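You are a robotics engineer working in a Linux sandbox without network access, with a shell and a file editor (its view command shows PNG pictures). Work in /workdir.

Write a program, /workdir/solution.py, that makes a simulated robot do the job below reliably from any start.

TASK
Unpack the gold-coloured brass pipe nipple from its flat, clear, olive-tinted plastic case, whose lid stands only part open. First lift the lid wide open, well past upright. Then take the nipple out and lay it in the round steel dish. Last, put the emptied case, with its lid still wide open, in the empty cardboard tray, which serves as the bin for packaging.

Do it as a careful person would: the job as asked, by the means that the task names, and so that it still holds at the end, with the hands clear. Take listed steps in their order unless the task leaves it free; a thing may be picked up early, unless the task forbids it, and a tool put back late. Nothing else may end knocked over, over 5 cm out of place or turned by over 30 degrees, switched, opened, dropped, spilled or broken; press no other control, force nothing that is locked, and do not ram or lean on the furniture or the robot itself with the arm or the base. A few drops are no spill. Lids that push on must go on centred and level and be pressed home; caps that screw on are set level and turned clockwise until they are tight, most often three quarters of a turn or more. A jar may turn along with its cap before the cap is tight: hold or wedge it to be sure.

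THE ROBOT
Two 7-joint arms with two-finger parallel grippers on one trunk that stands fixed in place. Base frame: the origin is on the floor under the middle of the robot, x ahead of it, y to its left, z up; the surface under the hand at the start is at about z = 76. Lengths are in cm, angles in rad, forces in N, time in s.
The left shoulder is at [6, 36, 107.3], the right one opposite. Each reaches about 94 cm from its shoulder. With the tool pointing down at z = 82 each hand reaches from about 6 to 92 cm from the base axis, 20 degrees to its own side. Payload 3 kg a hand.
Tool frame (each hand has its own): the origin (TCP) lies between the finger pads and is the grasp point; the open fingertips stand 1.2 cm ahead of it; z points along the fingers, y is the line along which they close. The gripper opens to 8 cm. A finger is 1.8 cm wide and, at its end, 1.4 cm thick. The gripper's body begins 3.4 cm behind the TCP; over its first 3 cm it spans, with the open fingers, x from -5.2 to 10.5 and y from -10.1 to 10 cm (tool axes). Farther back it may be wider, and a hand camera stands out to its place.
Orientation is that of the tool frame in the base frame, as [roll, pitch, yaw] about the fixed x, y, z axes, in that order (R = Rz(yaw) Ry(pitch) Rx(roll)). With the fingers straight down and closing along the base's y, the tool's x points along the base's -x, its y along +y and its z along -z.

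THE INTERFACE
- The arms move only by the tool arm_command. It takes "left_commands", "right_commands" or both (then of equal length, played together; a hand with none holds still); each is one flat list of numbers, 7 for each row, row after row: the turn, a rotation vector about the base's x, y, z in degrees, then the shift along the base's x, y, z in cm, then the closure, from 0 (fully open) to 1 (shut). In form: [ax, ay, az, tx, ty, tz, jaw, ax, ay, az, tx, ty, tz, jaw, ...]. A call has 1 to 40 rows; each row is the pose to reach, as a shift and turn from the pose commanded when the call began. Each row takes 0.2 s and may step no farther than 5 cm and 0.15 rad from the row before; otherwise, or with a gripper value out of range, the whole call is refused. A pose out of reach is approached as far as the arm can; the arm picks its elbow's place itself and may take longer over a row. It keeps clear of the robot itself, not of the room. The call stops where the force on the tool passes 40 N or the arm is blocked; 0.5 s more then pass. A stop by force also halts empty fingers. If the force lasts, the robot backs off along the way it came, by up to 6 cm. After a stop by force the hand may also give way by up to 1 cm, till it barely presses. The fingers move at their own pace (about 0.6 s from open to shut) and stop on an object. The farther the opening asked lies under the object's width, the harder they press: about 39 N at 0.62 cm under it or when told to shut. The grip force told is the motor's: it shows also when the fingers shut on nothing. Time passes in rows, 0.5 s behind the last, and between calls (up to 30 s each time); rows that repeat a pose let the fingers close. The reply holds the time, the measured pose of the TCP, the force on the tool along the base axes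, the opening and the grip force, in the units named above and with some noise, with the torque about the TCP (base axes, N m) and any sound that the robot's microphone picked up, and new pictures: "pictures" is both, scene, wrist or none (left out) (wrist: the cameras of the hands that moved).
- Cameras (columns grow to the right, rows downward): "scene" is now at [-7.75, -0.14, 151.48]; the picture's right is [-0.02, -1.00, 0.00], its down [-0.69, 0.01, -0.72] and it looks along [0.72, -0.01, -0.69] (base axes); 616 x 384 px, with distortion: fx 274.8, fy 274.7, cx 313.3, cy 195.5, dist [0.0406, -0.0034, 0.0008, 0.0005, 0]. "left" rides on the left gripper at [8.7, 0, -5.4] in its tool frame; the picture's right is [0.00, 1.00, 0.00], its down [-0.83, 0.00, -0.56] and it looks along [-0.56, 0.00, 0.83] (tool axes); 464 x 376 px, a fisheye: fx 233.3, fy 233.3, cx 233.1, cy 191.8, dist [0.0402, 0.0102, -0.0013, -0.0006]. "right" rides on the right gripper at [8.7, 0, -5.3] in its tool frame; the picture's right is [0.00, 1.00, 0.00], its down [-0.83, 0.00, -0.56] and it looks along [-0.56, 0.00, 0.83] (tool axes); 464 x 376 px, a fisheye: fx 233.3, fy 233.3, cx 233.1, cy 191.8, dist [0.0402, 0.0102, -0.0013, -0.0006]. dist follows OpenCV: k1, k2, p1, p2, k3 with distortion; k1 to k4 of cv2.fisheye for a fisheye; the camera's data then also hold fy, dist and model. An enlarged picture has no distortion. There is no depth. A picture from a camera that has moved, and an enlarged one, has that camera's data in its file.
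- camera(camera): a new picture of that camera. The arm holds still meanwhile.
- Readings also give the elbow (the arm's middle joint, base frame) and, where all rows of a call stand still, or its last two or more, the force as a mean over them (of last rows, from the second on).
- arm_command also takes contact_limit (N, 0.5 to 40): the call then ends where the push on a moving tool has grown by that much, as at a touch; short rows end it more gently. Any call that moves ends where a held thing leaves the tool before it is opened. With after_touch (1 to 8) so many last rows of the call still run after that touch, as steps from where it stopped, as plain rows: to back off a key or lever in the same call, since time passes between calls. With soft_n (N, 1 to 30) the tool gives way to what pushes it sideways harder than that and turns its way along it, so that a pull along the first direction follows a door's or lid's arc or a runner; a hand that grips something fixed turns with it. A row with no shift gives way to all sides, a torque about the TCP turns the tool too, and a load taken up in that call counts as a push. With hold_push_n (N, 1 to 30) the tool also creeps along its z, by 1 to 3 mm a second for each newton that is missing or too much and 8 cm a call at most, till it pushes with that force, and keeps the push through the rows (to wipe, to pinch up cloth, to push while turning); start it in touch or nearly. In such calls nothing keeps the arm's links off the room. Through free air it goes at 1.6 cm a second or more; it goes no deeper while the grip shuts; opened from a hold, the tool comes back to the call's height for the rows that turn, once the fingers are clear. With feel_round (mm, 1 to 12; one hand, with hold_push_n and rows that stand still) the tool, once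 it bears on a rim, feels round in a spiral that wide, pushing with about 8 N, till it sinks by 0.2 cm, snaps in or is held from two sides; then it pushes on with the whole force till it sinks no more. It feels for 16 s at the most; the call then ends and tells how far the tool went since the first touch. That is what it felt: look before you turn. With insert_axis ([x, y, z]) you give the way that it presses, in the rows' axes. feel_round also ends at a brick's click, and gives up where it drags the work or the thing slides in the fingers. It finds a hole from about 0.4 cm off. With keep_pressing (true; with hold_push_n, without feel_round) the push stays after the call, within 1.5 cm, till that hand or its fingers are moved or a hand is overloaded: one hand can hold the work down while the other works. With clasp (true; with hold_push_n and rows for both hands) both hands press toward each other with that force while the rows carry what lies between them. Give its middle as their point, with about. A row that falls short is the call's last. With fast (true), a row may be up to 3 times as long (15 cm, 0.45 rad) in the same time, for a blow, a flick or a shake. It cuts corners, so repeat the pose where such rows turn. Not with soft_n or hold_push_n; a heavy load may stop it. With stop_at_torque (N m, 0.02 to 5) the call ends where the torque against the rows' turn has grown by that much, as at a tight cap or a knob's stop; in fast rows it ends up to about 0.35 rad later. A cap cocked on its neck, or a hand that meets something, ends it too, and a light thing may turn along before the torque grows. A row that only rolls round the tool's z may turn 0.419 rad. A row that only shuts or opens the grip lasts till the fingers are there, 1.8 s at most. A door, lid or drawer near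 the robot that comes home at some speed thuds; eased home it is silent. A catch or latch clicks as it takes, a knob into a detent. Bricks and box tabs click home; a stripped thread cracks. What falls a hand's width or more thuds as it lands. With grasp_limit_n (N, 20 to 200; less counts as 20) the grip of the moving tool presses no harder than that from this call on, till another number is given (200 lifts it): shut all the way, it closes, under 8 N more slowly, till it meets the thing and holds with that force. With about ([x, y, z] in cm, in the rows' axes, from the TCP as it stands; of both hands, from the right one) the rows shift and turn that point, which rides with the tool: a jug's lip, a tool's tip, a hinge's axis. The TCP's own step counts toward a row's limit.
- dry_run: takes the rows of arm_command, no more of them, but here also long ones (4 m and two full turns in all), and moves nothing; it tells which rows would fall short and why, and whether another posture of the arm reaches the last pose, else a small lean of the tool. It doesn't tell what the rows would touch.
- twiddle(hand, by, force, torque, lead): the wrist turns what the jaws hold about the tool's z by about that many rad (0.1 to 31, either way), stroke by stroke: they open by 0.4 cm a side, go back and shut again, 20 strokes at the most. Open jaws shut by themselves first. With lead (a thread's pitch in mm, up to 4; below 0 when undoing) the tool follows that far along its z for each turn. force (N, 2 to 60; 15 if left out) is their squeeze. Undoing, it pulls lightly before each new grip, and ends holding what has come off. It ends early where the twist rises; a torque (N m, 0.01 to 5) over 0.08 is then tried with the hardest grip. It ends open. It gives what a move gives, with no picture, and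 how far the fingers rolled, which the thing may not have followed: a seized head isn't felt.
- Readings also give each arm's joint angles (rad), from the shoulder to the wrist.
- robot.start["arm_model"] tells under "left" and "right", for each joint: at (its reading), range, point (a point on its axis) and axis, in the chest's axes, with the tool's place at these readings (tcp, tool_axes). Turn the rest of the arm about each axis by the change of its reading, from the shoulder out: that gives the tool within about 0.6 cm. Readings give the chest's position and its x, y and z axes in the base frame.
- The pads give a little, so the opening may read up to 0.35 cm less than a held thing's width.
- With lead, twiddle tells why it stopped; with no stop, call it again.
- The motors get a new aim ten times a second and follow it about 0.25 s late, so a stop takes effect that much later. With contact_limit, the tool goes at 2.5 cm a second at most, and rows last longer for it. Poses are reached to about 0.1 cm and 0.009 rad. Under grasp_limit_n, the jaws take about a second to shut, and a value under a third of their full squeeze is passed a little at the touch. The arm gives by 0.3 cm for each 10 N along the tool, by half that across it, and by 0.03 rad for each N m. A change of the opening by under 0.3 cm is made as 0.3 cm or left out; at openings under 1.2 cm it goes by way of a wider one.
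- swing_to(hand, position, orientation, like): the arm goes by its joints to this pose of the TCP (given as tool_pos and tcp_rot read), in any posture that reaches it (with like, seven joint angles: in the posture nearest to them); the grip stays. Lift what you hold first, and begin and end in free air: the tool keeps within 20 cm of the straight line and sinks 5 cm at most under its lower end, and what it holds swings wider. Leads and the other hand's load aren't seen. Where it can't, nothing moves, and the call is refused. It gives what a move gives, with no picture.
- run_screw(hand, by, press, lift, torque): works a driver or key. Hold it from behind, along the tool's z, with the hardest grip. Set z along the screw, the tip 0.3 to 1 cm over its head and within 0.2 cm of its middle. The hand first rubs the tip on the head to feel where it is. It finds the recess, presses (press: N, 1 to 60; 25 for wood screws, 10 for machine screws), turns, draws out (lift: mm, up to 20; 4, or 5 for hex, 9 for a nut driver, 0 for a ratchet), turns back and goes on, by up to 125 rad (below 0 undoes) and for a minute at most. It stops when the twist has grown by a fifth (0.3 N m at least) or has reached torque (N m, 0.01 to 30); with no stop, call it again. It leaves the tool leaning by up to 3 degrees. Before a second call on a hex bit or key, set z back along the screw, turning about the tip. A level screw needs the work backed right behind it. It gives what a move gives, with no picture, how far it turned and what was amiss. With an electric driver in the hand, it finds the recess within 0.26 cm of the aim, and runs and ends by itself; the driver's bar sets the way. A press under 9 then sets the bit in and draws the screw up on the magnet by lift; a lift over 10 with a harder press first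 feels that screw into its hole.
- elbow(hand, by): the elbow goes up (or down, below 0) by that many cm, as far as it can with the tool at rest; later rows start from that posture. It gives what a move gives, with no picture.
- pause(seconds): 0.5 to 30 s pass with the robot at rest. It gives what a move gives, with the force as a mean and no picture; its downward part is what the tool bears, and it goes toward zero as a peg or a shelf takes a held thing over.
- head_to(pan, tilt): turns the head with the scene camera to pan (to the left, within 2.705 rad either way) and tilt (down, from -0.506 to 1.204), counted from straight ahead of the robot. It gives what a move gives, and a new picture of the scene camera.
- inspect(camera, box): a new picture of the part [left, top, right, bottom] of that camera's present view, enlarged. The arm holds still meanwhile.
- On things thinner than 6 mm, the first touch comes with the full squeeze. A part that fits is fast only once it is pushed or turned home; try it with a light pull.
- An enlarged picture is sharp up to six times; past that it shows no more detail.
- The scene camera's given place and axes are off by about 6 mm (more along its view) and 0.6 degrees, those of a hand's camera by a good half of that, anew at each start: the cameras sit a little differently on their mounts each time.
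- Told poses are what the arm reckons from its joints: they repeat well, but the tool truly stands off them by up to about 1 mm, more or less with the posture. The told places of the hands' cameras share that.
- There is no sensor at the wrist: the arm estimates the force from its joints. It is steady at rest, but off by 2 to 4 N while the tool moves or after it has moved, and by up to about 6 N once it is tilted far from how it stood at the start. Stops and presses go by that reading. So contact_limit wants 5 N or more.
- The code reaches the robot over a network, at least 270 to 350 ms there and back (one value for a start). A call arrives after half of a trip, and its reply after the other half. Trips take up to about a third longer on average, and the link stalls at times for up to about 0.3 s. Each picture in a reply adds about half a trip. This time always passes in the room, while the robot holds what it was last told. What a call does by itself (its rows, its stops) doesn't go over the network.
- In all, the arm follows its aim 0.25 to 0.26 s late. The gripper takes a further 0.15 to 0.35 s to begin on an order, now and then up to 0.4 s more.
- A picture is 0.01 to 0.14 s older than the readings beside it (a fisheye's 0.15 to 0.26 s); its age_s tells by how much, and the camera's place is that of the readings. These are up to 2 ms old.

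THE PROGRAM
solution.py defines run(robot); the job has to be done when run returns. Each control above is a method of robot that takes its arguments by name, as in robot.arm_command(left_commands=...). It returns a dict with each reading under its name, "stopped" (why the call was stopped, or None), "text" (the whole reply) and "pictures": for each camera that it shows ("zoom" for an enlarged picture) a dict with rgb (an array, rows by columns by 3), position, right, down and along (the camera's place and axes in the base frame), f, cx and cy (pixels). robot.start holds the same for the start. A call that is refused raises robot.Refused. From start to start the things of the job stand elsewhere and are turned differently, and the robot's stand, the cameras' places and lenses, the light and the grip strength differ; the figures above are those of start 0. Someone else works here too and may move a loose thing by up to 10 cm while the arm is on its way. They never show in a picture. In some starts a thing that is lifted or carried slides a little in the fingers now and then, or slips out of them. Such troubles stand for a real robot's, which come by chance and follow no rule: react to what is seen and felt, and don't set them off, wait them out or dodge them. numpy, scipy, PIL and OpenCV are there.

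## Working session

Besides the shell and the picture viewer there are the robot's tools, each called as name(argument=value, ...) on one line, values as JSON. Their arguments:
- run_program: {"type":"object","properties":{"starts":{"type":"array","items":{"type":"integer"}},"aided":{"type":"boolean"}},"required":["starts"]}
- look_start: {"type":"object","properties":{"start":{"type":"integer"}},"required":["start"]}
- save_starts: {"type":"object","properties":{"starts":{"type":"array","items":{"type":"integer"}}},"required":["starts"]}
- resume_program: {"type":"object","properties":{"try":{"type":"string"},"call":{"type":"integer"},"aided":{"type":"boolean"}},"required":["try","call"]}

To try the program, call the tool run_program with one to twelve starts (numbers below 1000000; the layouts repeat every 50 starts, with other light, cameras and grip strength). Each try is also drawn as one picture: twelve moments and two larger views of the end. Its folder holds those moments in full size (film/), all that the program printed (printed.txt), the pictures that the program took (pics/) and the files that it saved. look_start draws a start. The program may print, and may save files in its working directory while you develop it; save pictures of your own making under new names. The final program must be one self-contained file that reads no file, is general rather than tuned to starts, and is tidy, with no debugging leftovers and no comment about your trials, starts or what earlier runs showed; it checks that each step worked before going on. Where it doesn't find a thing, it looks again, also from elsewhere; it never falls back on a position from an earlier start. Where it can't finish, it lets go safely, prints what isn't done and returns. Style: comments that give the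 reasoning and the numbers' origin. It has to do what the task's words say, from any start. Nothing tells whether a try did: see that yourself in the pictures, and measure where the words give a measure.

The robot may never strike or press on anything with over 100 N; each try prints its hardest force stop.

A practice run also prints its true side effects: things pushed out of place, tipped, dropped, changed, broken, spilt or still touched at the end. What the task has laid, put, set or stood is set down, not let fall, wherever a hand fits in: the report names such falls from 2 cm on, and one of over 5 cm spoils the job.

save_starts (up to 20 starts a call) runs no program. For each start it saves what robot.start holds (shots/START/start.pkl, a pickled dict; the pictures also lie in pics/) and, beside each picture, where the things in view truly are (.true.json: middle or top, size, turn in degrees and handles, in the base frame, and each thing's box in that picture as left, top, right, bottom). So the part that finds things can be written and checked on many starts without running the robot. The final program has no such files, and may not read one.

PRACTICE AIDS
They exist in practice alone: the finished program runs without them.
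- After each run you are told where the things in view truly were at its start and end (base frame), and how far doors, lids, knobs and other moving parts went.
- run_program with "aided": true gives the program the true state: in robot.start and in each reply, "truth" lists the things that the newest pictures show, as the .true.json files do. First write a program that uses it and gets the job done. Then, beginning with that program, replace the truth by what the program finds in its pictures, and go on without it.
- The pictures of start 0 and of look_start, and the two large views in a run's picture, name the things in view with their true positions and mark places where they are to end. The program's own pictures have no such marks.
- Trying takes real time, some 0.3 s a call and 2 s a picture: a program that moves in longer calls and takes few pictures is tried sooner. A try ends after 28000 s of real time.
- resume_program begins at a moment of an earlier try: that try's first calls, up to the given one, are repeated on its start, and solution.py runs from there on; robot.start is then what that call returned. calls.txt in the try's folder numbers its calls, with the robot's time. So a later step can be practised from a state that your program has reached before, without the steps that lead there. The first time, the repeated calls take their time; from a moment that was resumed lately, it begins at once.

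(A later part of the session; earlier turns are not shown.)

run_program(starts=[30,31,32,33,34,35,36,37,38,39])

```text
start 30: the program ran to its end; ended at 150 s after 68 calls; force stops 0; side effects: none; picture: runs/025_start30/film.png
truly, at the start (base frame, cm): clear pliers case lid middle [53.3, -5.0, 81.6], turned to 71.0 degrees (shut 0.0, open 170.0); pipe nipple middle [51.7, -5.1, 77.4], turned -90.0 degrees; dish top [46.5, 21.7, 77.4], turned -178.0 degrees; clear pliers case middle [49.8, -5.4, 76.7], turned -180.0 degrees; sold tray top [50.0, -38.0, 76.5], turned 0.0 degrees; coin middle [63.0, -24.0, 76.1], turned -90.0 degrees; steel bench block middle [67.0, 25.0, 77.1], turned -90.0 degrees; sold tray middle [50.0, -38.0, 78.9], turned 0.0 degrees; steel parts dish middle [46.5, 21.7, 78.1], turned -178.0 degrees; lot ticket middle [68.0, -33.0, 76.0], turned -90.0 degrees; loose impact socket middle [66.0, 39.0, 78.8], turned -90.0 degrees; wire brush middle [75.0, 12.0, 78.0], turned 0.0 degrees; machinist riser block middle [78.0, 25.0, 77.1], turned -90.0 degrees; chrome socket middle [75.0, 39.0, 78.0], turned -90.0 degrees; microfibre cloth middle [76.2, -8.2, 76.3], its own corners [[64.8, 3.6, 76.3], [64.3, -18.9, 76.3], [86.9, -19.5, 76.3], [87.4, 2.9, 76.4]], 100% lying open; rubber stamp middle [86.0, -28.0, 79.9], turned -90.0 degrees
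truly, at the end (base frame, cm): clear pliers case lid middle [54.1, -38.1, 77.9], turned to 170.0 degrees (shut 0.0, open 170.0); pipe nipple middle [46.8, 21.5, 78.6], turned -88.0 degrees; dish top [46.5, 21.7, 77.4], turned -178.0 degrees; clear pliers case middle [45.8, -38.5, 77.2], turned -180.0 degrees; sold tray top [50.0, -38.0, 76.5], turned 0.0 degrees; sold tray middle [50.0, -38.0, 78.8], turned 0.0 degrees; loose impact socket middle [66.0, 39.0, 78.8], turned -90.0 degrees; steel parts dish middle [46.5, 21.7, 78.1], turned -178.0 degrees; lot ticket middle [68.0, -33.0, 76.0], turned -90.0 degrees; steel bench block middle [67.0, 25.0, 77.1], turned -90.0 degrees; steel flat bar middle [45.0, -62.0, 76.4], turned -90.0 degrees; chrome socket middle [75.0, 39.0, 78.0], turned -90.0 degrees; oily rag middle [66.9, -58.3, 76.1], its own corners [[55.1, -46.3, 76.1], [55.0, -70.1, 76.1], [78.3, -70.6, 76.1], [79.0, -46.6, 76.1]], 100% lying open; flat screwdriver middle [74.5, 59.0, 77.6], turned 0.0 degrees; pliers handle middle [75.6, 50.3, 77.0], turned to 0.8 degrees (shut 0.0, open 32.0); combination pliers middle [74.4, 52.6, 76.9], turned 0.0 degrees
truly, parts that move: clear pliers case lid turns from 0 (shut) to 170 (open) degrees: 71 at the start, 71 to 170 on the way, 170 at the end; pliers handle turns from 0 (shut) to 32 (open) degrees: 0.8 at the start, 0.8 to 1.2 on the way, 0.8 at the end
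Done: the nipple lies in the dish and the open case in the tray.

start 31: the program ran to its end; ended at 154 s after 68 calls; force stops 0; side effects: none; picture: runs/025_start31/film.png
truly, at the start (base frame, cm): clear pliers case lid middle [53.3, 0.0, 81.6], turned to 71.0 degrees (shut 0.0, open 170.0); pipe nipple middle [51.7, -0.1, 77.4], turned -90.0 degrees; dish top [51.8, 39.4, 77.4], turned 62.0 degrees; clear pliers case middle [49.8, -0.4, 76.7], turned -180.0 degrees; sold tray top [50.0, -33.0, 76.5], turned 0.0 degrees; steel bench block middle [67.0, 30.0, 77.1], turned -90.0 degrees; coin middle [63.0, -19.0, 76.1], turned -90.0 degrees; steel parts dish middle [51.8, 39.4, 78.1], turned 62.0 degrees; loose impact socket middle [66.0, 44.0, 78.8], turned -90.0 degrees; wire brush middle [75.0, 17.0, 78.0], turned 0.0 degrees; machinist riser block middle [78.0, 30.0, 77.1], turned -90.0 degrees; lot ticket middle [68.0, -28.0, 76.0], turned -90.0 degrees; sold tray middle [50.0, -33.0, 78.9], turned 0.0 degrees; chrome socket middle [75.0, 44.0, 78.0], turned -90.0 degrees; spray bottle trigger middle [94.3, 42.0, 98.5], turned to -0.0 degrees (shut 0.0, open 20.0); microfibre cloth middle [76.2, -3.2, 76.3], its own corners [[64.8, 8.6, 76.3], [64.3, -13.9, 76.3], [86.9, -14.5, 76.3], [87.4, 7.9, 76.4]], 100% lying open
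truly, at the end (base frame, cm): clear pliers case lid middle [54.1, -33.1, 77.9], turned to 170.0 degrees (shut 0.0, open 170.0); pipe nipple middle [51.9, 39.3, 78.6], turned -88.0 degrees; dish top [51.8, 39.4, 77.4], turned 62.0 degrees; clear pliers case middle [45.8, -33.5, 77.2], turned 180.0 degrees; sold tray top [50.0, -33.0, 76.5], turned 0.0 degrees; steel parts dish middle [51.8, 39.4, 78.1], turned 62.0 degrees; sold tray middle [50.0, -33.0, 78.8], turned 0.0 degrees; loose impact socket middle [66.0, 44.0, 78.8], turned -90.0 degrees; steel flat bar middle [45.0, -57.0, 76.4], turned -90.0 degrees; steel bench block middle [67.0, 30.0, 77.1], turned -90.0 degrees; oily rag middle [66.9, -53.3, 76.1], its own corners [[55.1, -41.3, 76.1], [55.0, -65.1, 76.1], [78.3, -65.6, 76.1], [79.0, -41.6, 76.1]], 100% lying open; lot ticket middle [68.0, -28.0, 76.0], turned -90.0 degrees; chrome socket middle [75.0, 44.0, 78.0], turned -90.0 degrees; oil sprayer trigger middle [62.3, -78.0, 98.5], turned to -0.0 degrees (shut 0.0, open 20.0); machinist riser block middle [78.0, 30.0, 77.1], turned -90.0 degrees; pliers handle middle [75.6, 55.3, 77.0], turned to 0.8 degrees (shut 0.0, open 32.0)
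truly, parts that move: clear pliers case lid turns from 0 (shut) to 170 (open) degrees: 71 at the start, 71 to 170 on the way, 170 at the end; spray bottle trigger turns from 0 (shut) to 20 (open) degrees: -0 at the start, -0 to -0 on the way, -0 at the end; pliers handle turns from 0 (shut) to 32 (open) degrees: 0.8 at the start, 0.8 to 1.2 on the way, 0.8 at the end; oil sprayer trigger turns from 0 (shut) to 20 (open) degrees: -0 at the start, -0 to -0 on the way, -0 at the end; vice jaw slides from 0 (shut) to 80 (open) mm: 0 at the start, 0 to 0 on the way, 0 at the end
Done: the nipple lies in the dish and the open case in the tray.

start 32: the program ran to its end; ended at 149 s after 66 calls; force stops 0; side effects: none; picture: runs/025_start32/film.png
truly, at the start (base frame, cm): clear pliers case lid middle [53.3, 0.0, 81.6], turned to 71.0 degrees (shut 0.0, open 170.0); pipe nipple middle [51.7, -0.1, 77.4], turned -90.0 degrees; dish top [44.5, 31.7, 77.4], turned -126.0 degrees; clear pliers case middle [49.8, -0.4, 76.7], turned -180.0 degrees; sold tray top [50.0, -33.0, 76.5], turned 0.0 degrees; sold tray middle [50.0, -33.0, 78.9], turned 0.0 degrees; lot ticket middle [68.0, -28.0, 76.0], turned -90.0 degrees; coin middle [63.0, -19.0, 76.1], turned -90.0 degrees; steel bench block middle [67.0, 30.0, 77.1], turned -90.0 degrees; loose impact socket middle [66.0, 44.0, 78.8], turned -90.0 degrees; oily rag middle [67.0, -53.3, 76.1], its own corners [[55.1, -41.3, 76.1], [55.0, -65.1, 76.1], [78.4, -65.6, 76.1], [79.0, -41.6, 76.1]], 100% lying open; rubber stamp middle [86.0, -23.0, 79.9], turned -90.0 degrees; steel parts dish middle [44.5, 31.7, 78.1], turned -126.0 degrees; ink pad middle [87.0, -36.0, 76.8], turned -90.0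 degrees; machinist riser block middle [78.0, 30.0, 77.1], turned -90.0 degrees; wire brush middle [75.0, 17.0, 78.0], turned 0.0 degrees
truly, at the end (base frame, cm): clear pliers case lid middle [53.4, -33.1, 77.9], turned to 170.0 degrees (shut 0.0, open 170.0); pipe nipple middle [44.5, 31.1, 78.6], turned -88.0 degrees; dish top [44.5, 31.7, 77.4], turned -126.0 degrees; clear pliers case middle [45.1, -33.3, 77.1], turned 179.0 degrees; sold tray top [50.0, -33.0, 76.5], turned 0.0 degrees; sold tray middle [50.0, -33.0, 78.8], turned 0.0 degrees; steel parts dish middle [44.5, 31.7, 78.1], turned -126.0 degrees; loose impact socket middle [66.0, 44.0, 78.8], turned -90.0 degrees; steel flat bar middle [45.0, -57.0, 76.4], turned -90.0 degrees; steel bench block middle [67.0, 30.0, 77.1], turned -90.0 degrees; oily rag middle [67.0, -53.3, 76.1], its own corners [[55.1, -41.3, 76.1], [55.0, -65.1, 76.1], [78.4, -65.6, 76.1], [79.0, -41.6, 76.1]], 100% lying open; lot ticket middle [68.0, -28.0, 76.0], turned -90.0 degrees; chrome socket middle [75.0, 44.0, 78.0], turned -90.0 degrees; oil sprayer trigger middle [62.3, -78.0, 98.5], turned to -0.0 degrees (shut 0.0, open 20.0); machinist riser block middle [78.0, 30.0, 77.1], turned -90.0 degrees; pliers handle middle [75.6, 55.3, 77.0], turned to 0.8 degrees (shut 0.0, open 32.0)
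truly, parts that move: clear pliers case lid turns from 0 (shut) to 170 (open) degrees: 71 at the start, 71 to 170 on the way, 170 at the end; oil sprayer trigger turns from 0 (shut) to 20 (open) degrees: -0 at the start, -0 to -0 on the way, -0 at the end; vice jaw slides from 0 (shut) to 80 (open) mm: 0 at the start, 0 to 0 on the way, 0 at the end; pliers handle turns from 0 (shut) to 32 (open) degrees: 1.2 at the start, 0.8 to 1.2 on the way, 0.8 at the end
Done: the nipple lies in the dish and the open case in the tray.

start 33: the program ran to its end; ended at 150 s after 66 calls; force stops 0; side effects: none; picture: runs/025_start33/film.png
truly, at the start (base frame, cm): clear pliers case lid middle [48.3, 5.0, 81.6], turned to 71.0 degrees (shut 0.0, open 170.0); pipe nipple middle [46.7, 4.9, 77.4], turned -90.0 degrees; dish top [42.0, 35.7, 77.4], turned -175.0 degrees; clear pliers case middle [44.8, 4.6, 76.7], turned -180.0 degrees; sold tray top [45.0, -28.0, 76.5], turned 0.0 degrees; steel parts dish middle [42.0, 35.7, 78.1], turned -175.0 degrees; steel bench block middle [62.0, 35.0, 77.1], turned -90.0 degrees; sold tray middle [45.0, -28.0, 78.9], turned 0.0 degrees; lot ticket middle [63.0, -23.0, 76.0], turned -90.0 degrees; loose impact socket middle [61.0, 49.0, 78.8], turned -90.0 degrees; wire brush middle [70.0, 22.0, 78.0], turned 0.0 degrees; machinist riser block middle [73.0, 35.0, 77.1], turned -90.0 degrees; chrome socket middle [70.0, 49.0, 78.0], turned -90.0 degrees; rubber stamp middle [81.0, -18.0, 79.9], turned -90.0 degrees; microfibre cloth middle [71.2, 1.8, 76.3], its own corners [[59.8, 13.6, 76.3], [59.3, -8.9, 76.3], [81.9, -9.5, 76.3], [82.4, 12.9, 76.4]], 100% lying open; greasy socket middle [78.0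, 49.0, 78.5], turned -90.0 degrees
truly, at the end (base frame, cm): clear pliers case lid middle [48.8, -27.6, 77.9], turned to 169.9 degrees (shut 0.0, open 170.0); pipe nipple middle [41.8, 35.6, 78.6], turned -88.0 degrees; dish top [42.0, 35.7, 77.4], turned -175.0 degrees; clear pliers case middle [40.5, -27.9, 77.1], turned 179.0 degrees; sold tray top [45.0, -28.0, 76.5], turned 0.0 degrees; steel parts dish middle [42.0, 35.7, 78.1], turned -175.0 degrees; loose impact socket middle [61.0, 49.0, 78.8], turned -90.0 degrees; sold tray middle [45.0, -28.0, 78.8], turned 0.0 degrees; steel bench block middle [62.0, 35.0, 77.1], turned -90.0 degrees; oily rag middle [61.9, -48.3, 76.1], its own corners [[50.1, -36.3, 76.1], [50.0, -60.1, 76.1], [73.3, -60.6, 76.1], [74.0, -36.6, 76.1]], 100% lying open; steel flat bar middle [40.0, -52.0, 76.4], turned -90.0 degrees; oil sprayer trigger middle [57.3, -73.0, 98.5], turned to -0.0 degrees (shut 0.0, open 20.0); chrome socket middle [70.0, 49.0, 78.0], turned -90.0 degrees; lot ticket middle [63.0, -23.0, 76.0], turned -90.0 degrees; machinist riser block middle [73.0, 35.0, 77.1], turned -90.0 degrees; greasy socket middle [78.0, 49.0, 78.5], turned -90.0 degrees
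truly, parts that move: clear pliers case lid turns from 0 (shut) to 170 (open) degrees: 71 at the start, 71 to 170 on the way, 169.9 at the end; pliers handle turns from 0 (shut) to 32 (open) degrees: 0.8 at the start, 0.8 to 1.2 on the way, 0.8 at the end; spray bottle trigger turns from 0 (shut) to 20 (open) degrees: -0 at the start, -0 to -0 on the way, -0 at the end; oil sprayer trigger turns from 0 (shut) to 20 (open) degrees: -0 at the start, -0 to -0 on the way, -0 at the end; vice jaw slides from 0 (shut) to 80 (open) mm: 0 at the start, 0 to 0 on the way, 0 at the end
Done: the nipple lies in the dish and the open case in the tray.

start 34: the program ran to its end; ended at 144 s after 66 calls; force stops 0; side effects: none; picture: runs/025_start34/film.png
truly, at the start (base frame, cm): clear pliers case lid middle [58.3, -5.0, 81.6], turned to 71.0 degrees (shut 0.0, open 170.0); pipe nipple middle [56.7, -5.1, 77.4], turned -90.0 degrees; dish top [50.2, 36.4, 77.4], turned 81.0 degrees; clear pliers case middle [54.8, -5.4, 76.7], turned -180.0 degrees; sold tray top [55.0, -38.0, 76.5], turned 0.0 degrees; sold tray middle [55.0, -38.0, 78.9], turned 0.0 degrees; coin middle [68.0, -24.0, 76.1], turned -90.0 degrees; lot ticket middle [73.0, -33.0, 76.0], turned -90.0 degrees; steel bench block middle [72.0, 25.0, 77.1], turned -90.0 degrees; steel parts dish middle [50.2, 36.4, 78.1], turned 81.0 degrees; loose impact socket middle [71.0, 39.0, 78.8], turned -90.0 degrees; wire brush middle [80.0, 12.0, 78.0], turned 0.0 degrees; machinist riser block middle [83.0, 25.0, 77.1], turned -90.0 degrees; microfibre cloth middle [81.2, -8.2, 76.3], its own corners [[69.8, 3.6, 76.3], [69.3, -18.9, 76.3], [91.9, -19.5, 76.3], [92.4, 2.9, 76.4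]], 100% lying open; chrome socket middle [80.0, 39.0, 78.0], turned -90.0 degrees; rubber stamp middle [91.0, -28.0, 79.9], turned -90.0 degrees
truly, at the end (base frame, cm): clear pliers case lid middle [58.7, -38.5, 77.9], turned to 170.0 degrees (shut 0.0, open 170.0); pipe nipple middle [50.1, 36.2, 78.6], turned -89.0 degrees; dish top [50.2, 36.4, 77.4], turned 81.0 degrees; clear pliers case middle [50.4, -38.8, 77.1], turned 179.0 degrees; sold tray top [55.0, -38.0, 76.5], turned 0.0 degrees; steel parts dish middle [50.2, 36.4, 78.1], turned 81.0 degrees; sold tray middle [55.0, -38.0, 78.8], turned 0.0 degrees; loose impact socket middle [71.0, 39.0, 78.8], turned -90.0 degrees; steel flat bar middle [50.0, -62.0, 76.4], turned -90.0 degrees; lot ticket middle [73.0, -33.0, 76.0], turned -90.0 degrees; steel bench block middle [72.0, 25.0, 77.1], turned -90.0 degrees; chrome socket middle [80.0, 39.0, 78.0], turned -90.0 degrees; oily rag middle [71.9, -58.3, 76.1], its own corners [[60.1, -46.3, 76.1], [60.0, -70.1, 76.1], [83.3, -70.6, 76.1], [84.0, -46.6, 76.1]], 100% lying open; flat screwdriver middle [79.5, 59.0, 77.6], turned 0.0 degrees; pliers handle middle [80.6, 50.3, 77.0], turned to 0.8 degrees (shut 0.0, open 32.0); combination pliers middle [79.4, 52.6, 76.9], turned 0.0 degrees
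truly, parts that move: clear pliers case lid turns from 0 (shut) to 170 (open) degrees: 71 at the start, 71 to 170 on the way, 170 at the end; pliers handle turns from 0 (shut) to 32 (open) degrees: 0.8 at the start, 0.8 to 1.2 on the way, 0.8 at the end; cash box key turns from 0 (shut) to 90 (open) degrees: 0 at the start, 0 to 0 on the way, 0 at the end
Done: the nipple lies in the dish and the open case in the tray.

start 35: the program ran to its end; ended at 144 s after 66 calls; force stops 0; side effects: none; picture: runs/025_start35/film.png
truly, at the start (base frame, cm): clear pliers case lid middle [48.3, -5.0, 81.6], turned to 71.0 degrees (shut 0.0, open 170.0); pipe nipple middle [46.7, -5.1, 77.4], turned -90.0 degrees; dish top [45.0, 15.3, 77.4], turned -139.0 degrees; clear pliers case middle [44.8, -5.4, 76.7], turned -180.0 degrees; sold tray top [45.0, -38.0, 76.5], turned 0.0 degrees; sold tray middle [45.0, -38.0, 78.9], turned 0.0 degrees; steel bench block middle [62.0, 25.0, 77.1], turned -90.0 degrees; lot ticket middle [63.0, -33.0, 76.0], turned -90.0 degrees; coin middle [58.0, -24.0, 76.1], turned -90.0 degrees; wire brush middle [70.0, 12.0, 78.0], turned 0.0 degrees; machinist riser block middle [73.0, 25.0, 77.1], turned -90.0 degrees; loose impact socket middle [61.0, 39.0, 78.8], turned -90.0 degrees; steel parts dish middle [45.0, 15.3, 78.1], turned -139.0 degrees; chrome socket middle [70.0, 39.0, 78.0], turned -90.0 degrees; spray bottle trigger middle [89.3, 37.0, 98.5], turned to -0.0 degrees (shut 0.0, open 20.0); greasy socket middle [78.0, 39.0, 78.5], turned -90.0 degrees
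truly, at the end (base frame, cm): clear pliers case lid middle [48.4, -38.0, 77.9], turned to 170.0 degrees (shut 0.0, open 170.0); pipe nipple middle [45.2, 15.2, 78.6], turned -89.0 degrees; dish top [45.0, 15.3, 77.4], turned -139.0 degrees; clear pliers case middle [40.2, -38.3, 77.1], turned 180.0 degrees; sold tray top [45.0, -38.0, 76.5], turned 0.0 degrees; sold tray middle [45.0, -38.0, 78.8], turned 0.0 degrees; loose impact socket middle [61.0, 39.0, 78.8], turned -90.0 degrees; lot ticket middle [63.0, -33.0, 76.0], turned -90.0 degrees; chrome socket middle [70.0, 39.0, 78.0], turned -90.0 degrees; steel bench block middle [62.0, 25.0, 77.1], turned -90.0 degrees; oily rag middle [62.0, -58.3, 76.1], its own corners [[50.1, -46.3, 76.1], [50.0, -70.1, 76.1], [73.4, -70.6, 76.1], [74.0, -46.6, 76.1]], 100% lying open; pliers handle middle [70.6, 50.3, 77.0], turned to 0.8 degrees (shut 0.0, open 32.0); flat screwdriver middle [69.5, 59.0, 77.6], turned 0.0 degrees; combination pliers middle [69.4, 52.6, 76.9], turned 0.0 degrees; steel flat bar middle [40.0, -62.0, 76.4], turned -90.0 degrees; steel parts dish middle [45.0, 15.3, 78.1], turned -139.0 degrees
truly, parts that move: clear pliers case lid turns from 0 (shut) to 170 (open) degrees: 71 at the start, 71 to 170 on the way, 170 at the end; spray bottle trigger turns from 0 (shut) to 20 (open) degrees: -0 at the start, -0 to -0 on the way, -0 at the end; pliers handle turns from 0 (shut) to 32 (open) degrees: 0.8 at the start, 0.8 to 1.2 on the way, 0.8 at the end; oil sprayer trigger turns from 0 (shut) to 20 (open) degrees: -0 at the start, -0 to -0 on the way, -0 at the end
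Done: the nipple lies in the dish and the open case in the tray.

start 36: the program ran to its end; ended at 149 s after 66 calls; force stops 0; side effects: none; picture: runs/025_start36/film.png
truly, at the start (base frame, cm): clear pliers case lid middle [58.3, 0.0, 81.6], turned to 71.0 degrees (shut 0.0, open 170.0); pipe nipple middle [56.7, -0.1, 77.4], turned -90.0 degrees; dish top [55.6, 23.4, 77.4], turned -2.0 degrees; clear pliers case middle [54.8, -0.4, 76.7], turned -180.0 degrees; sold tray top [55.0, -33.0, 76.5], turned 0.0 degrees; steel parts dish middle [55.6, 23.4, 78.1], turned -2.0 degrees; sold tray middle [55.0, -33.0, 78.9], turned 0.0 degrees; steel bench block middle [72.0, 30.0, 77.1], turned -90.0 degrees; wire brush middle [80.0, 17.0, 78.0], turned 0.0 degrees; loose impact socket middle [71.0, 44.0, 78.8], turned -90.0 degrees; lot ticket middle [73.0, -28.0, 76.0], turned -90.0 degrees; machinist riser block middle [83.0, 30.0, 77.1], turned -90.0 degrees; coin middle [68.0, -19.0, 76.1], turned -90.0 degrees; chrome socket middle [80.0, 44.0, 78.0], turned -90.0 degrees; oily rag middle [71.9, -53.3, 76.1], its own corners [[60.1, -41.3, 76.1], [60.0, -65.1, 76.1], [83.3, -65.6, 76.1], [84.0, -41.6, 76.1]], 100% lying open; steel flat bar middle [50.0, -57.0, 76.4], turned -90.0 degrees
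truly, at the end (base frame, cm): clear pliers case lid middle [59.1, -33.1, 77.9], turned to 170.0 degrees (shut 0.0, open 170.0); pipe nipple middle [55.8, 23.3, 78.6], turned -88.0 degrees; dish top [55.6, 23.4, 77.4], turned -2.0 degrees; clear pliers case middle [50.8, -33.4, 77.2], turned 179.0 degrees; sold tray top [55.0, -33.0, 76.5], turned 0.0 degrees; sold tray middle [55.0, -33.0, 78.8], turned 0.0 degrees; steel parts dish middle [55.6, 23.4, 78.1], turned -2.0 degrees; steel flat bar middle [50.0, -57.0, 76.4], turned -90.0 degrees; loose impact socket middle [71.0, 44.0, 78.8], turned -90.0 degrees; steel bench block middle [72.0, 30.0, 77.1], turned -90.0 degrees; oily rag middle [71.9, -53.3, 76.1], its own corners [[60.1, -41.3, 76.1], [60.0, -65.1, 76.1], [83.3, -65.6, 76.1], [84.0, -41.6, 76.1]], 100% lying open; lot ticket middle [73.0, -28.0, 76.0], turned -90.0 degrees; chrome socket middle [80.0, 44.0, 78.0], turned -90.0 degrees; oil sprayer trigger middle [67.3, -78.0, 98.5], turned to -0.0 degrees (shut 0.0, open 20.0); vice jaw middle [42.5, -76.0, 83.0], slid to 0.0 (shut 0.0, open 8.0); flat screwdriver middle [79.5, 64.0, 77.6], turned 0.0 degrees
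truly, parts that move: clear pliers case lid turns from 0 (shut) to 170 (open) degrees: 71 at the start, 71 to 170 on the way, 170 at the end; pliers handle turns from 0 (shut) to 32 (open) degrees: 0.8 at the start, 0.8 to 1.2 on the way, 0.8 at the end; oil sprayer trigger turns from 0 (shut) to 20 (open) degrees: -0 at the start, -0 to -0 on the way, -0 at the end; vice jaw slides from 0 (shut) to 80 (open) mm: 0 at the start, 0 to 0 on the way, 0 at the end
Done: the nipple lies in the dish and the open case in the tray.

start 37: the program ran to its end; ended at 149 s after 66 calls; force stops 0; side effects: none; picture: runs/025_start37/film.png
truly, at the start (base frame, cm): clear pliers case lid middle [53.3, -5.0, 81.6], turned to 71.0 degrees (shut 0.0, open 170.0); pipe nipple middle [51.7, -5.1, 77.4], turned -90.0 degrees; dish top [48.7, 18.5, 77.4], turned -100.0 degrees; clear pliers case middle [49.8, -5.4, 76.7], turned -180.0 degrees; sold tray top [50.0, -38.0, 76.5], turned 0.0 degrees; steel parts dish middle [48.7, 18.5, 78.1], turned -100.0 degrees; sold tray middle [50.0, -38.0, 78.9], turned 0.0 degrees; steel bench block middle [67.0, 25.0, 77.1], turned -90.0 degrees; lot ticket middle [68.0, -33.0, 76.0], turned -90.0 degrees; loose impact socket middle [66.0, 39.0, 78.8], turned -90.0 degrees; wire brush middle [75.0, 12.0, 78.0], turned 0.0 degrees; machinist riser block middle [78.0, 25.0, 77.1], turned -90.0 degrees; chrome socket middle [75.0, 39.0, 78.0], turned -90.0 degrees; oily rag middle [67.0, -58.3, 76.1], its own corners [[55.1, -46.3, 76.1], [55.0, -70.1, 76.1], [78.4, -70.6, 76.1], [79.0, -46.6, 76.1]], 100% lying open; steel flat bar middle [45.0, -62.0, 76.4], turned -90.0 degrees; rubber stamp middle [86.0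, -28.0, 79.9], turned -90.0 degrees
truly, at the end (base frame, cm): clear pliers case lid middle [54.2, -38.0, 77.9], turned to 170.0 degrees (shut 0.0, open 170.0); pipe nipple middle [48.8, 18.4, 78.6], turned -89.0 degrees; dish top [48.7, 18.5, 77.4], turned -100.0 degrees; clear pliers case middle [45.9, -38.4, 77.2], turned -180.0 degrees; sold tray top [50.0, -38.0, 76.5], turned 0.0 degrees; sold tray middle [50.0, -38.0, 78.8], turned 0.0 degrees; loose impact socket middle [66.0, 39.0, 78.8], turned -90.0 degrees; lot ticket middle [68.0, -33.0, 76.0], turned -90.0 degrees; steel parts dish middle [48.7, 18.5, 78.1], turned -100.0 degrees; steel bench block middle [67.0, 25.0, 77.1], turned -90.0 degrees; steel flat bar middle [45.0, -62.0, 76.4], turned -90.0 degrees; chrome socket middle [75.0, 39.0, 78.0], turned -90.0 degrees; oily rag middle [67.0, -58.3, 76.1], its own corners [[55.1, -46.3, 76.1], [55.0, -70.1, 76.1], [78.4, -70.6, 76.1], [79.0, -46.6, 76.1]], 100% lying open; flat screwdriver middle [74.5, 59.0, 77.6], turned 0.0 degrees; pliers handle middle [75.6, 50.3, 77.0], turned to 0.8 degrees (shut 0.0, open 32.0); combination pliers middle [74.4, 52.6, 76.9], turned 0.0 degrees
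truly, parts that move: clear pliers case lid turns from 0 (shut) to 170 (open) degrees: 71 at the start, 71 to 170 on the way, 170 at the end; pliers handle turns from 0 (shut) to 32 (open) degrees: 0.8 at the start, 0.8 to 1.2 on the way, 0.8 at the end
Done: the nipple lies in the dish and the open case in the tray.

start 38: the program ran to its end; ended at 151 s after 66 calls; force stops 0; side effects: none; picture: runs/025_start38/film.png
truly, at the start (base frame, cm): clear pliers case lid middle [53.3, 0.0, 81.6], turned to 71.0 degrees (shut 0.0, open 170.0); pipe nipple middle [51.7, -0.1, 77.4], turned -90.0 degrees; dish top [48.5, 24.3, 77.4], turned 48.0 degrees; clear pliers case middle [49.8, -0.4, 76.7], turned -180.0 degrees; sold tray top [50.0, -33.0, 76.5], turned 0.0 degrees; sold tray middle [50.0, -33.0, 78.9], turned 0.0 degrees; steel parts dish middle [48.5, 24.3, 78.1], turned 48.0 degrees; lot ticket middle [68.0, -28.0, 76.0], turned -90.0 degrees; steel bench block middle [67.0, 30.0, 77.1], turned -90.0 degrees; loose impact socket middle [66.0, 44.0, 78.8], turned -90.0 degrees; wire brush middle [75.0, 17.0, 78.0], turned 0.0 degrees; machinist riser block middle [78.0, 30.0, 77.1], turned -90.0 degrees; chrome socket middle [75.0, 44.0, 78.0], turned -90.0 degrees; microfibre cloth middle [76.2, -3.2, 76.3], its own corners [[64.8, 8.6, 76.3], [64.3, -13.9, 76.3], [86.9, -14.5, 76.3], [87.4, 7.9, 76.4]], 100% lying open; rubber stamp middle [86.0, -23.0, 79.9], turned -90.0 degrees; oily rag middle [66.9, -53.3, 76.1], its own corners [[55.1, -41.3, 76.1], [55.0, -65.1, 76.1], [78.3, -65.6, 76.1], [79.0, -41.6, 76.1]], 100% lying open
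truly, at the end (base frame, cm): clear pliers case lid middle [54.5, -33.5, 77.9], turned to 170.0 degrees (shut 0.0, open 170.0); pipe nipple middle [48.5, 24.0, 78.6], turned -90.0 degrees; dish top [48.5, 24.3, 77.4], turned 48.0 degrees; clear pliers case middle [46.2, -33.8, 77.2], turned 179.0 degrees; sold tray top [50.0, -33.0, 76.5], turned 0.0 degrees; sold tray middle [50.0, -33.0, 78.8], turned 0.0 degrees; loose impact socket middle [66.0, 44.0, 78.8], turned -90.0 degrees; steel parts dish middle [48.5, 24.3, 78.1], turned 48.0 degrees; steel flat bar middle [45.0, -57.0, 76.4], turned -90.0 degrees; steel bench block middle [67.0, 30.0, 77.1], turned -90.0 degrees; oily rag middle [66.9, -53.3, 76.1], its own corners [[55.1, -41.3, 76.1], [55.0, -65.1, 76.1], [78.3, -65.6, 76.1], [79.0, -41.6, 76.1]], 100% lying open; lot ticket middle [68.0, -28.0, 76.0], turned -90.0 degrees; chrome socket middle [75.0, 44.0, 78.0], turned -90.0 degrees; oil sprayer trigger middle [62.3, -78.0, 98.5], turned to -0.0 degrees (shut 0.0, open 20.0); machinist riser block middle [78.0, 30.0, 77.1], turned -90.0 degrees; pliers handle middle [75.6, 55.3, 77.0], turned to 0.8 degrees (shut 0.0, open 32.0)
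truly, parts that move: clear pliers case lid turns from 0 (shut) to 170 (open) degrees: 71 at the start, 71 to 170 on the way, 170 at the end; pliers handle turns from 0 (shut) to 32 (open) degrees: 0.8 at the start, 0.8 to 1.2 on the way, 0.8 at the end; oil sprayer trigger turns from 0 (shut) to 20 (open) degrees: -0 at the start, -0 to -0 on the way, -0 at the end; vice jaw slides from 0 (shut) to 80 (open) mm: 0 at the start, 0 to 0 on the way, 0 at the end
Done: the nipple lies in the dish and the open case in the tray.

start 39: the program ran to its end; ended at 152 s after 66 calls; force stops 0; side effects: none; picture: runs/025_start39/film.png
truly, at the start (base frame, cm): clear pliers case lid middle [53.3, 0.0, 81.6], turned to 71.0 degrees (shut 0.0, open 170.0); pipe nipple middle [51.7, -0.1, 77.4], turned -90.0 degrees; dish top [51.0, 45.9, 77.4], turned -178.0 degrees; clear pliers case middle [49.8, -0.4, 76.7], turned -180.0 degrees; sold tray top [50.0, -33.0, 76.5], turned 0.0 degrees; steel bench block middle [67.0, 30.0, 77.1], turned -90.0 degrees; loose impact socket middle [66.0, 44.0, 78.8], turned -90.0 degrees; machinist riser block middle [78.0, 30.0, 77.1], turned -90.0 degrees; wire brush middle [75.0, 17.0, 78.0], turned 0.0 degrees; chrome socket middle [75.0, 44.0, 78.0], turned -90.0 degrees; coin middle [63.0, -19.0, 76.1], turned -90.0 degrees; steel parts dish middle [51.0, 45.9, 78.1], turned -178.0 degrees; lot ticket middle [68.0, -28.0, 76.0], turned -90.0 degrees; greasy socket middle [83.0, 44.0, 78.5], turned -90.0 degrees; spray bottle trigger middle [94.3, 42.0, 98.5], turned to -0.0 degrees (shut 0.0, open 20.0); sold tray middle [50.0, -33.0, 78.9], turned 0.0 degrees
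truly, at the end (base frame, cm): clear pliers case lid middle [54.2, -33.0, 77.9], turned to 170.0 degrees (shut 0.0, open 170.0); pipe nipple middle [51.0, 45.8, 78.6], turned -89.0 degrees; dish top [51.0, 45.9, 77.4], turned -178.0 degrees; clear pliers case middle [45.9, -33.5, 77.2], turned -180.0 degrees; sold tray top [50.0, -33.0, 76.5], turned 0.0 degrees; steel parts dish middle [51.0, 45.9, 78.1], turned -178.0 degrees; sold tray middle [50.0, -33.0, 78.8], turned 0.0 degrees; loose impact socket middle [66.0, 44.0, 78.8], turned -90.0 degrees; steel flat bar middle [45.0, -57.0, 76.4], turned -90.0 degrees; steel bench block middle [67.0, 30.0, 77.1], turned -90.0 degrees; oily rag middle [66.9, -53.3, 76.1], its own corners [[55.1, -41.3, 76.1], [55.0, -65.1, 76.1], [78.3, -65.6, 76.1], [79.0, -41.6, 76.1]], 100% lying open; lot ticket middle [68.0, -28.0, 76.0], turned -90.0 degrees; chrome socket middle [75.0, 44.0, 78.0], turned -90.0 degrees; oil sprayer trigger middle [62.3, -78.0, 98.5], turned to -0.0 degrees (shut 0.0, open 20.0); machinist riser block middle [78.0, 30.0, 77.1], turned -90.0 degrees; pliers handle middle [75.6, 55.3, 77.0], turned to 0.8 degrees (shut 0.0, open 32.0)
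truly, parts that move: clear pliers case lid turns from 0 (shut) to 170 (open) degrees: 71 at the start, 71 to 170 on the way, 170 at the end; spray bottle trigger turns from 0 (shut) to 20 (open) degrees: -0 at the start, -0 to -0 on the way, -0 at the end; pliers handle turns from 0 (shut) to 32 (open) degrees: 0.8 at the start, 0.8 to 1.2 on the way, 0.8 at the end; oil sprayer trigger turns from 0 (shut) to 20 (open) degrees: -0 at the start, -0 to -0 on the way, -0 at the end; vice jaw slides from 0 (shut) to 80 (open) mm: 0 at the start, 0 to 0 on the way, 0 at the end
Done: the nipple lies in the dish and the open case in the tray.
```

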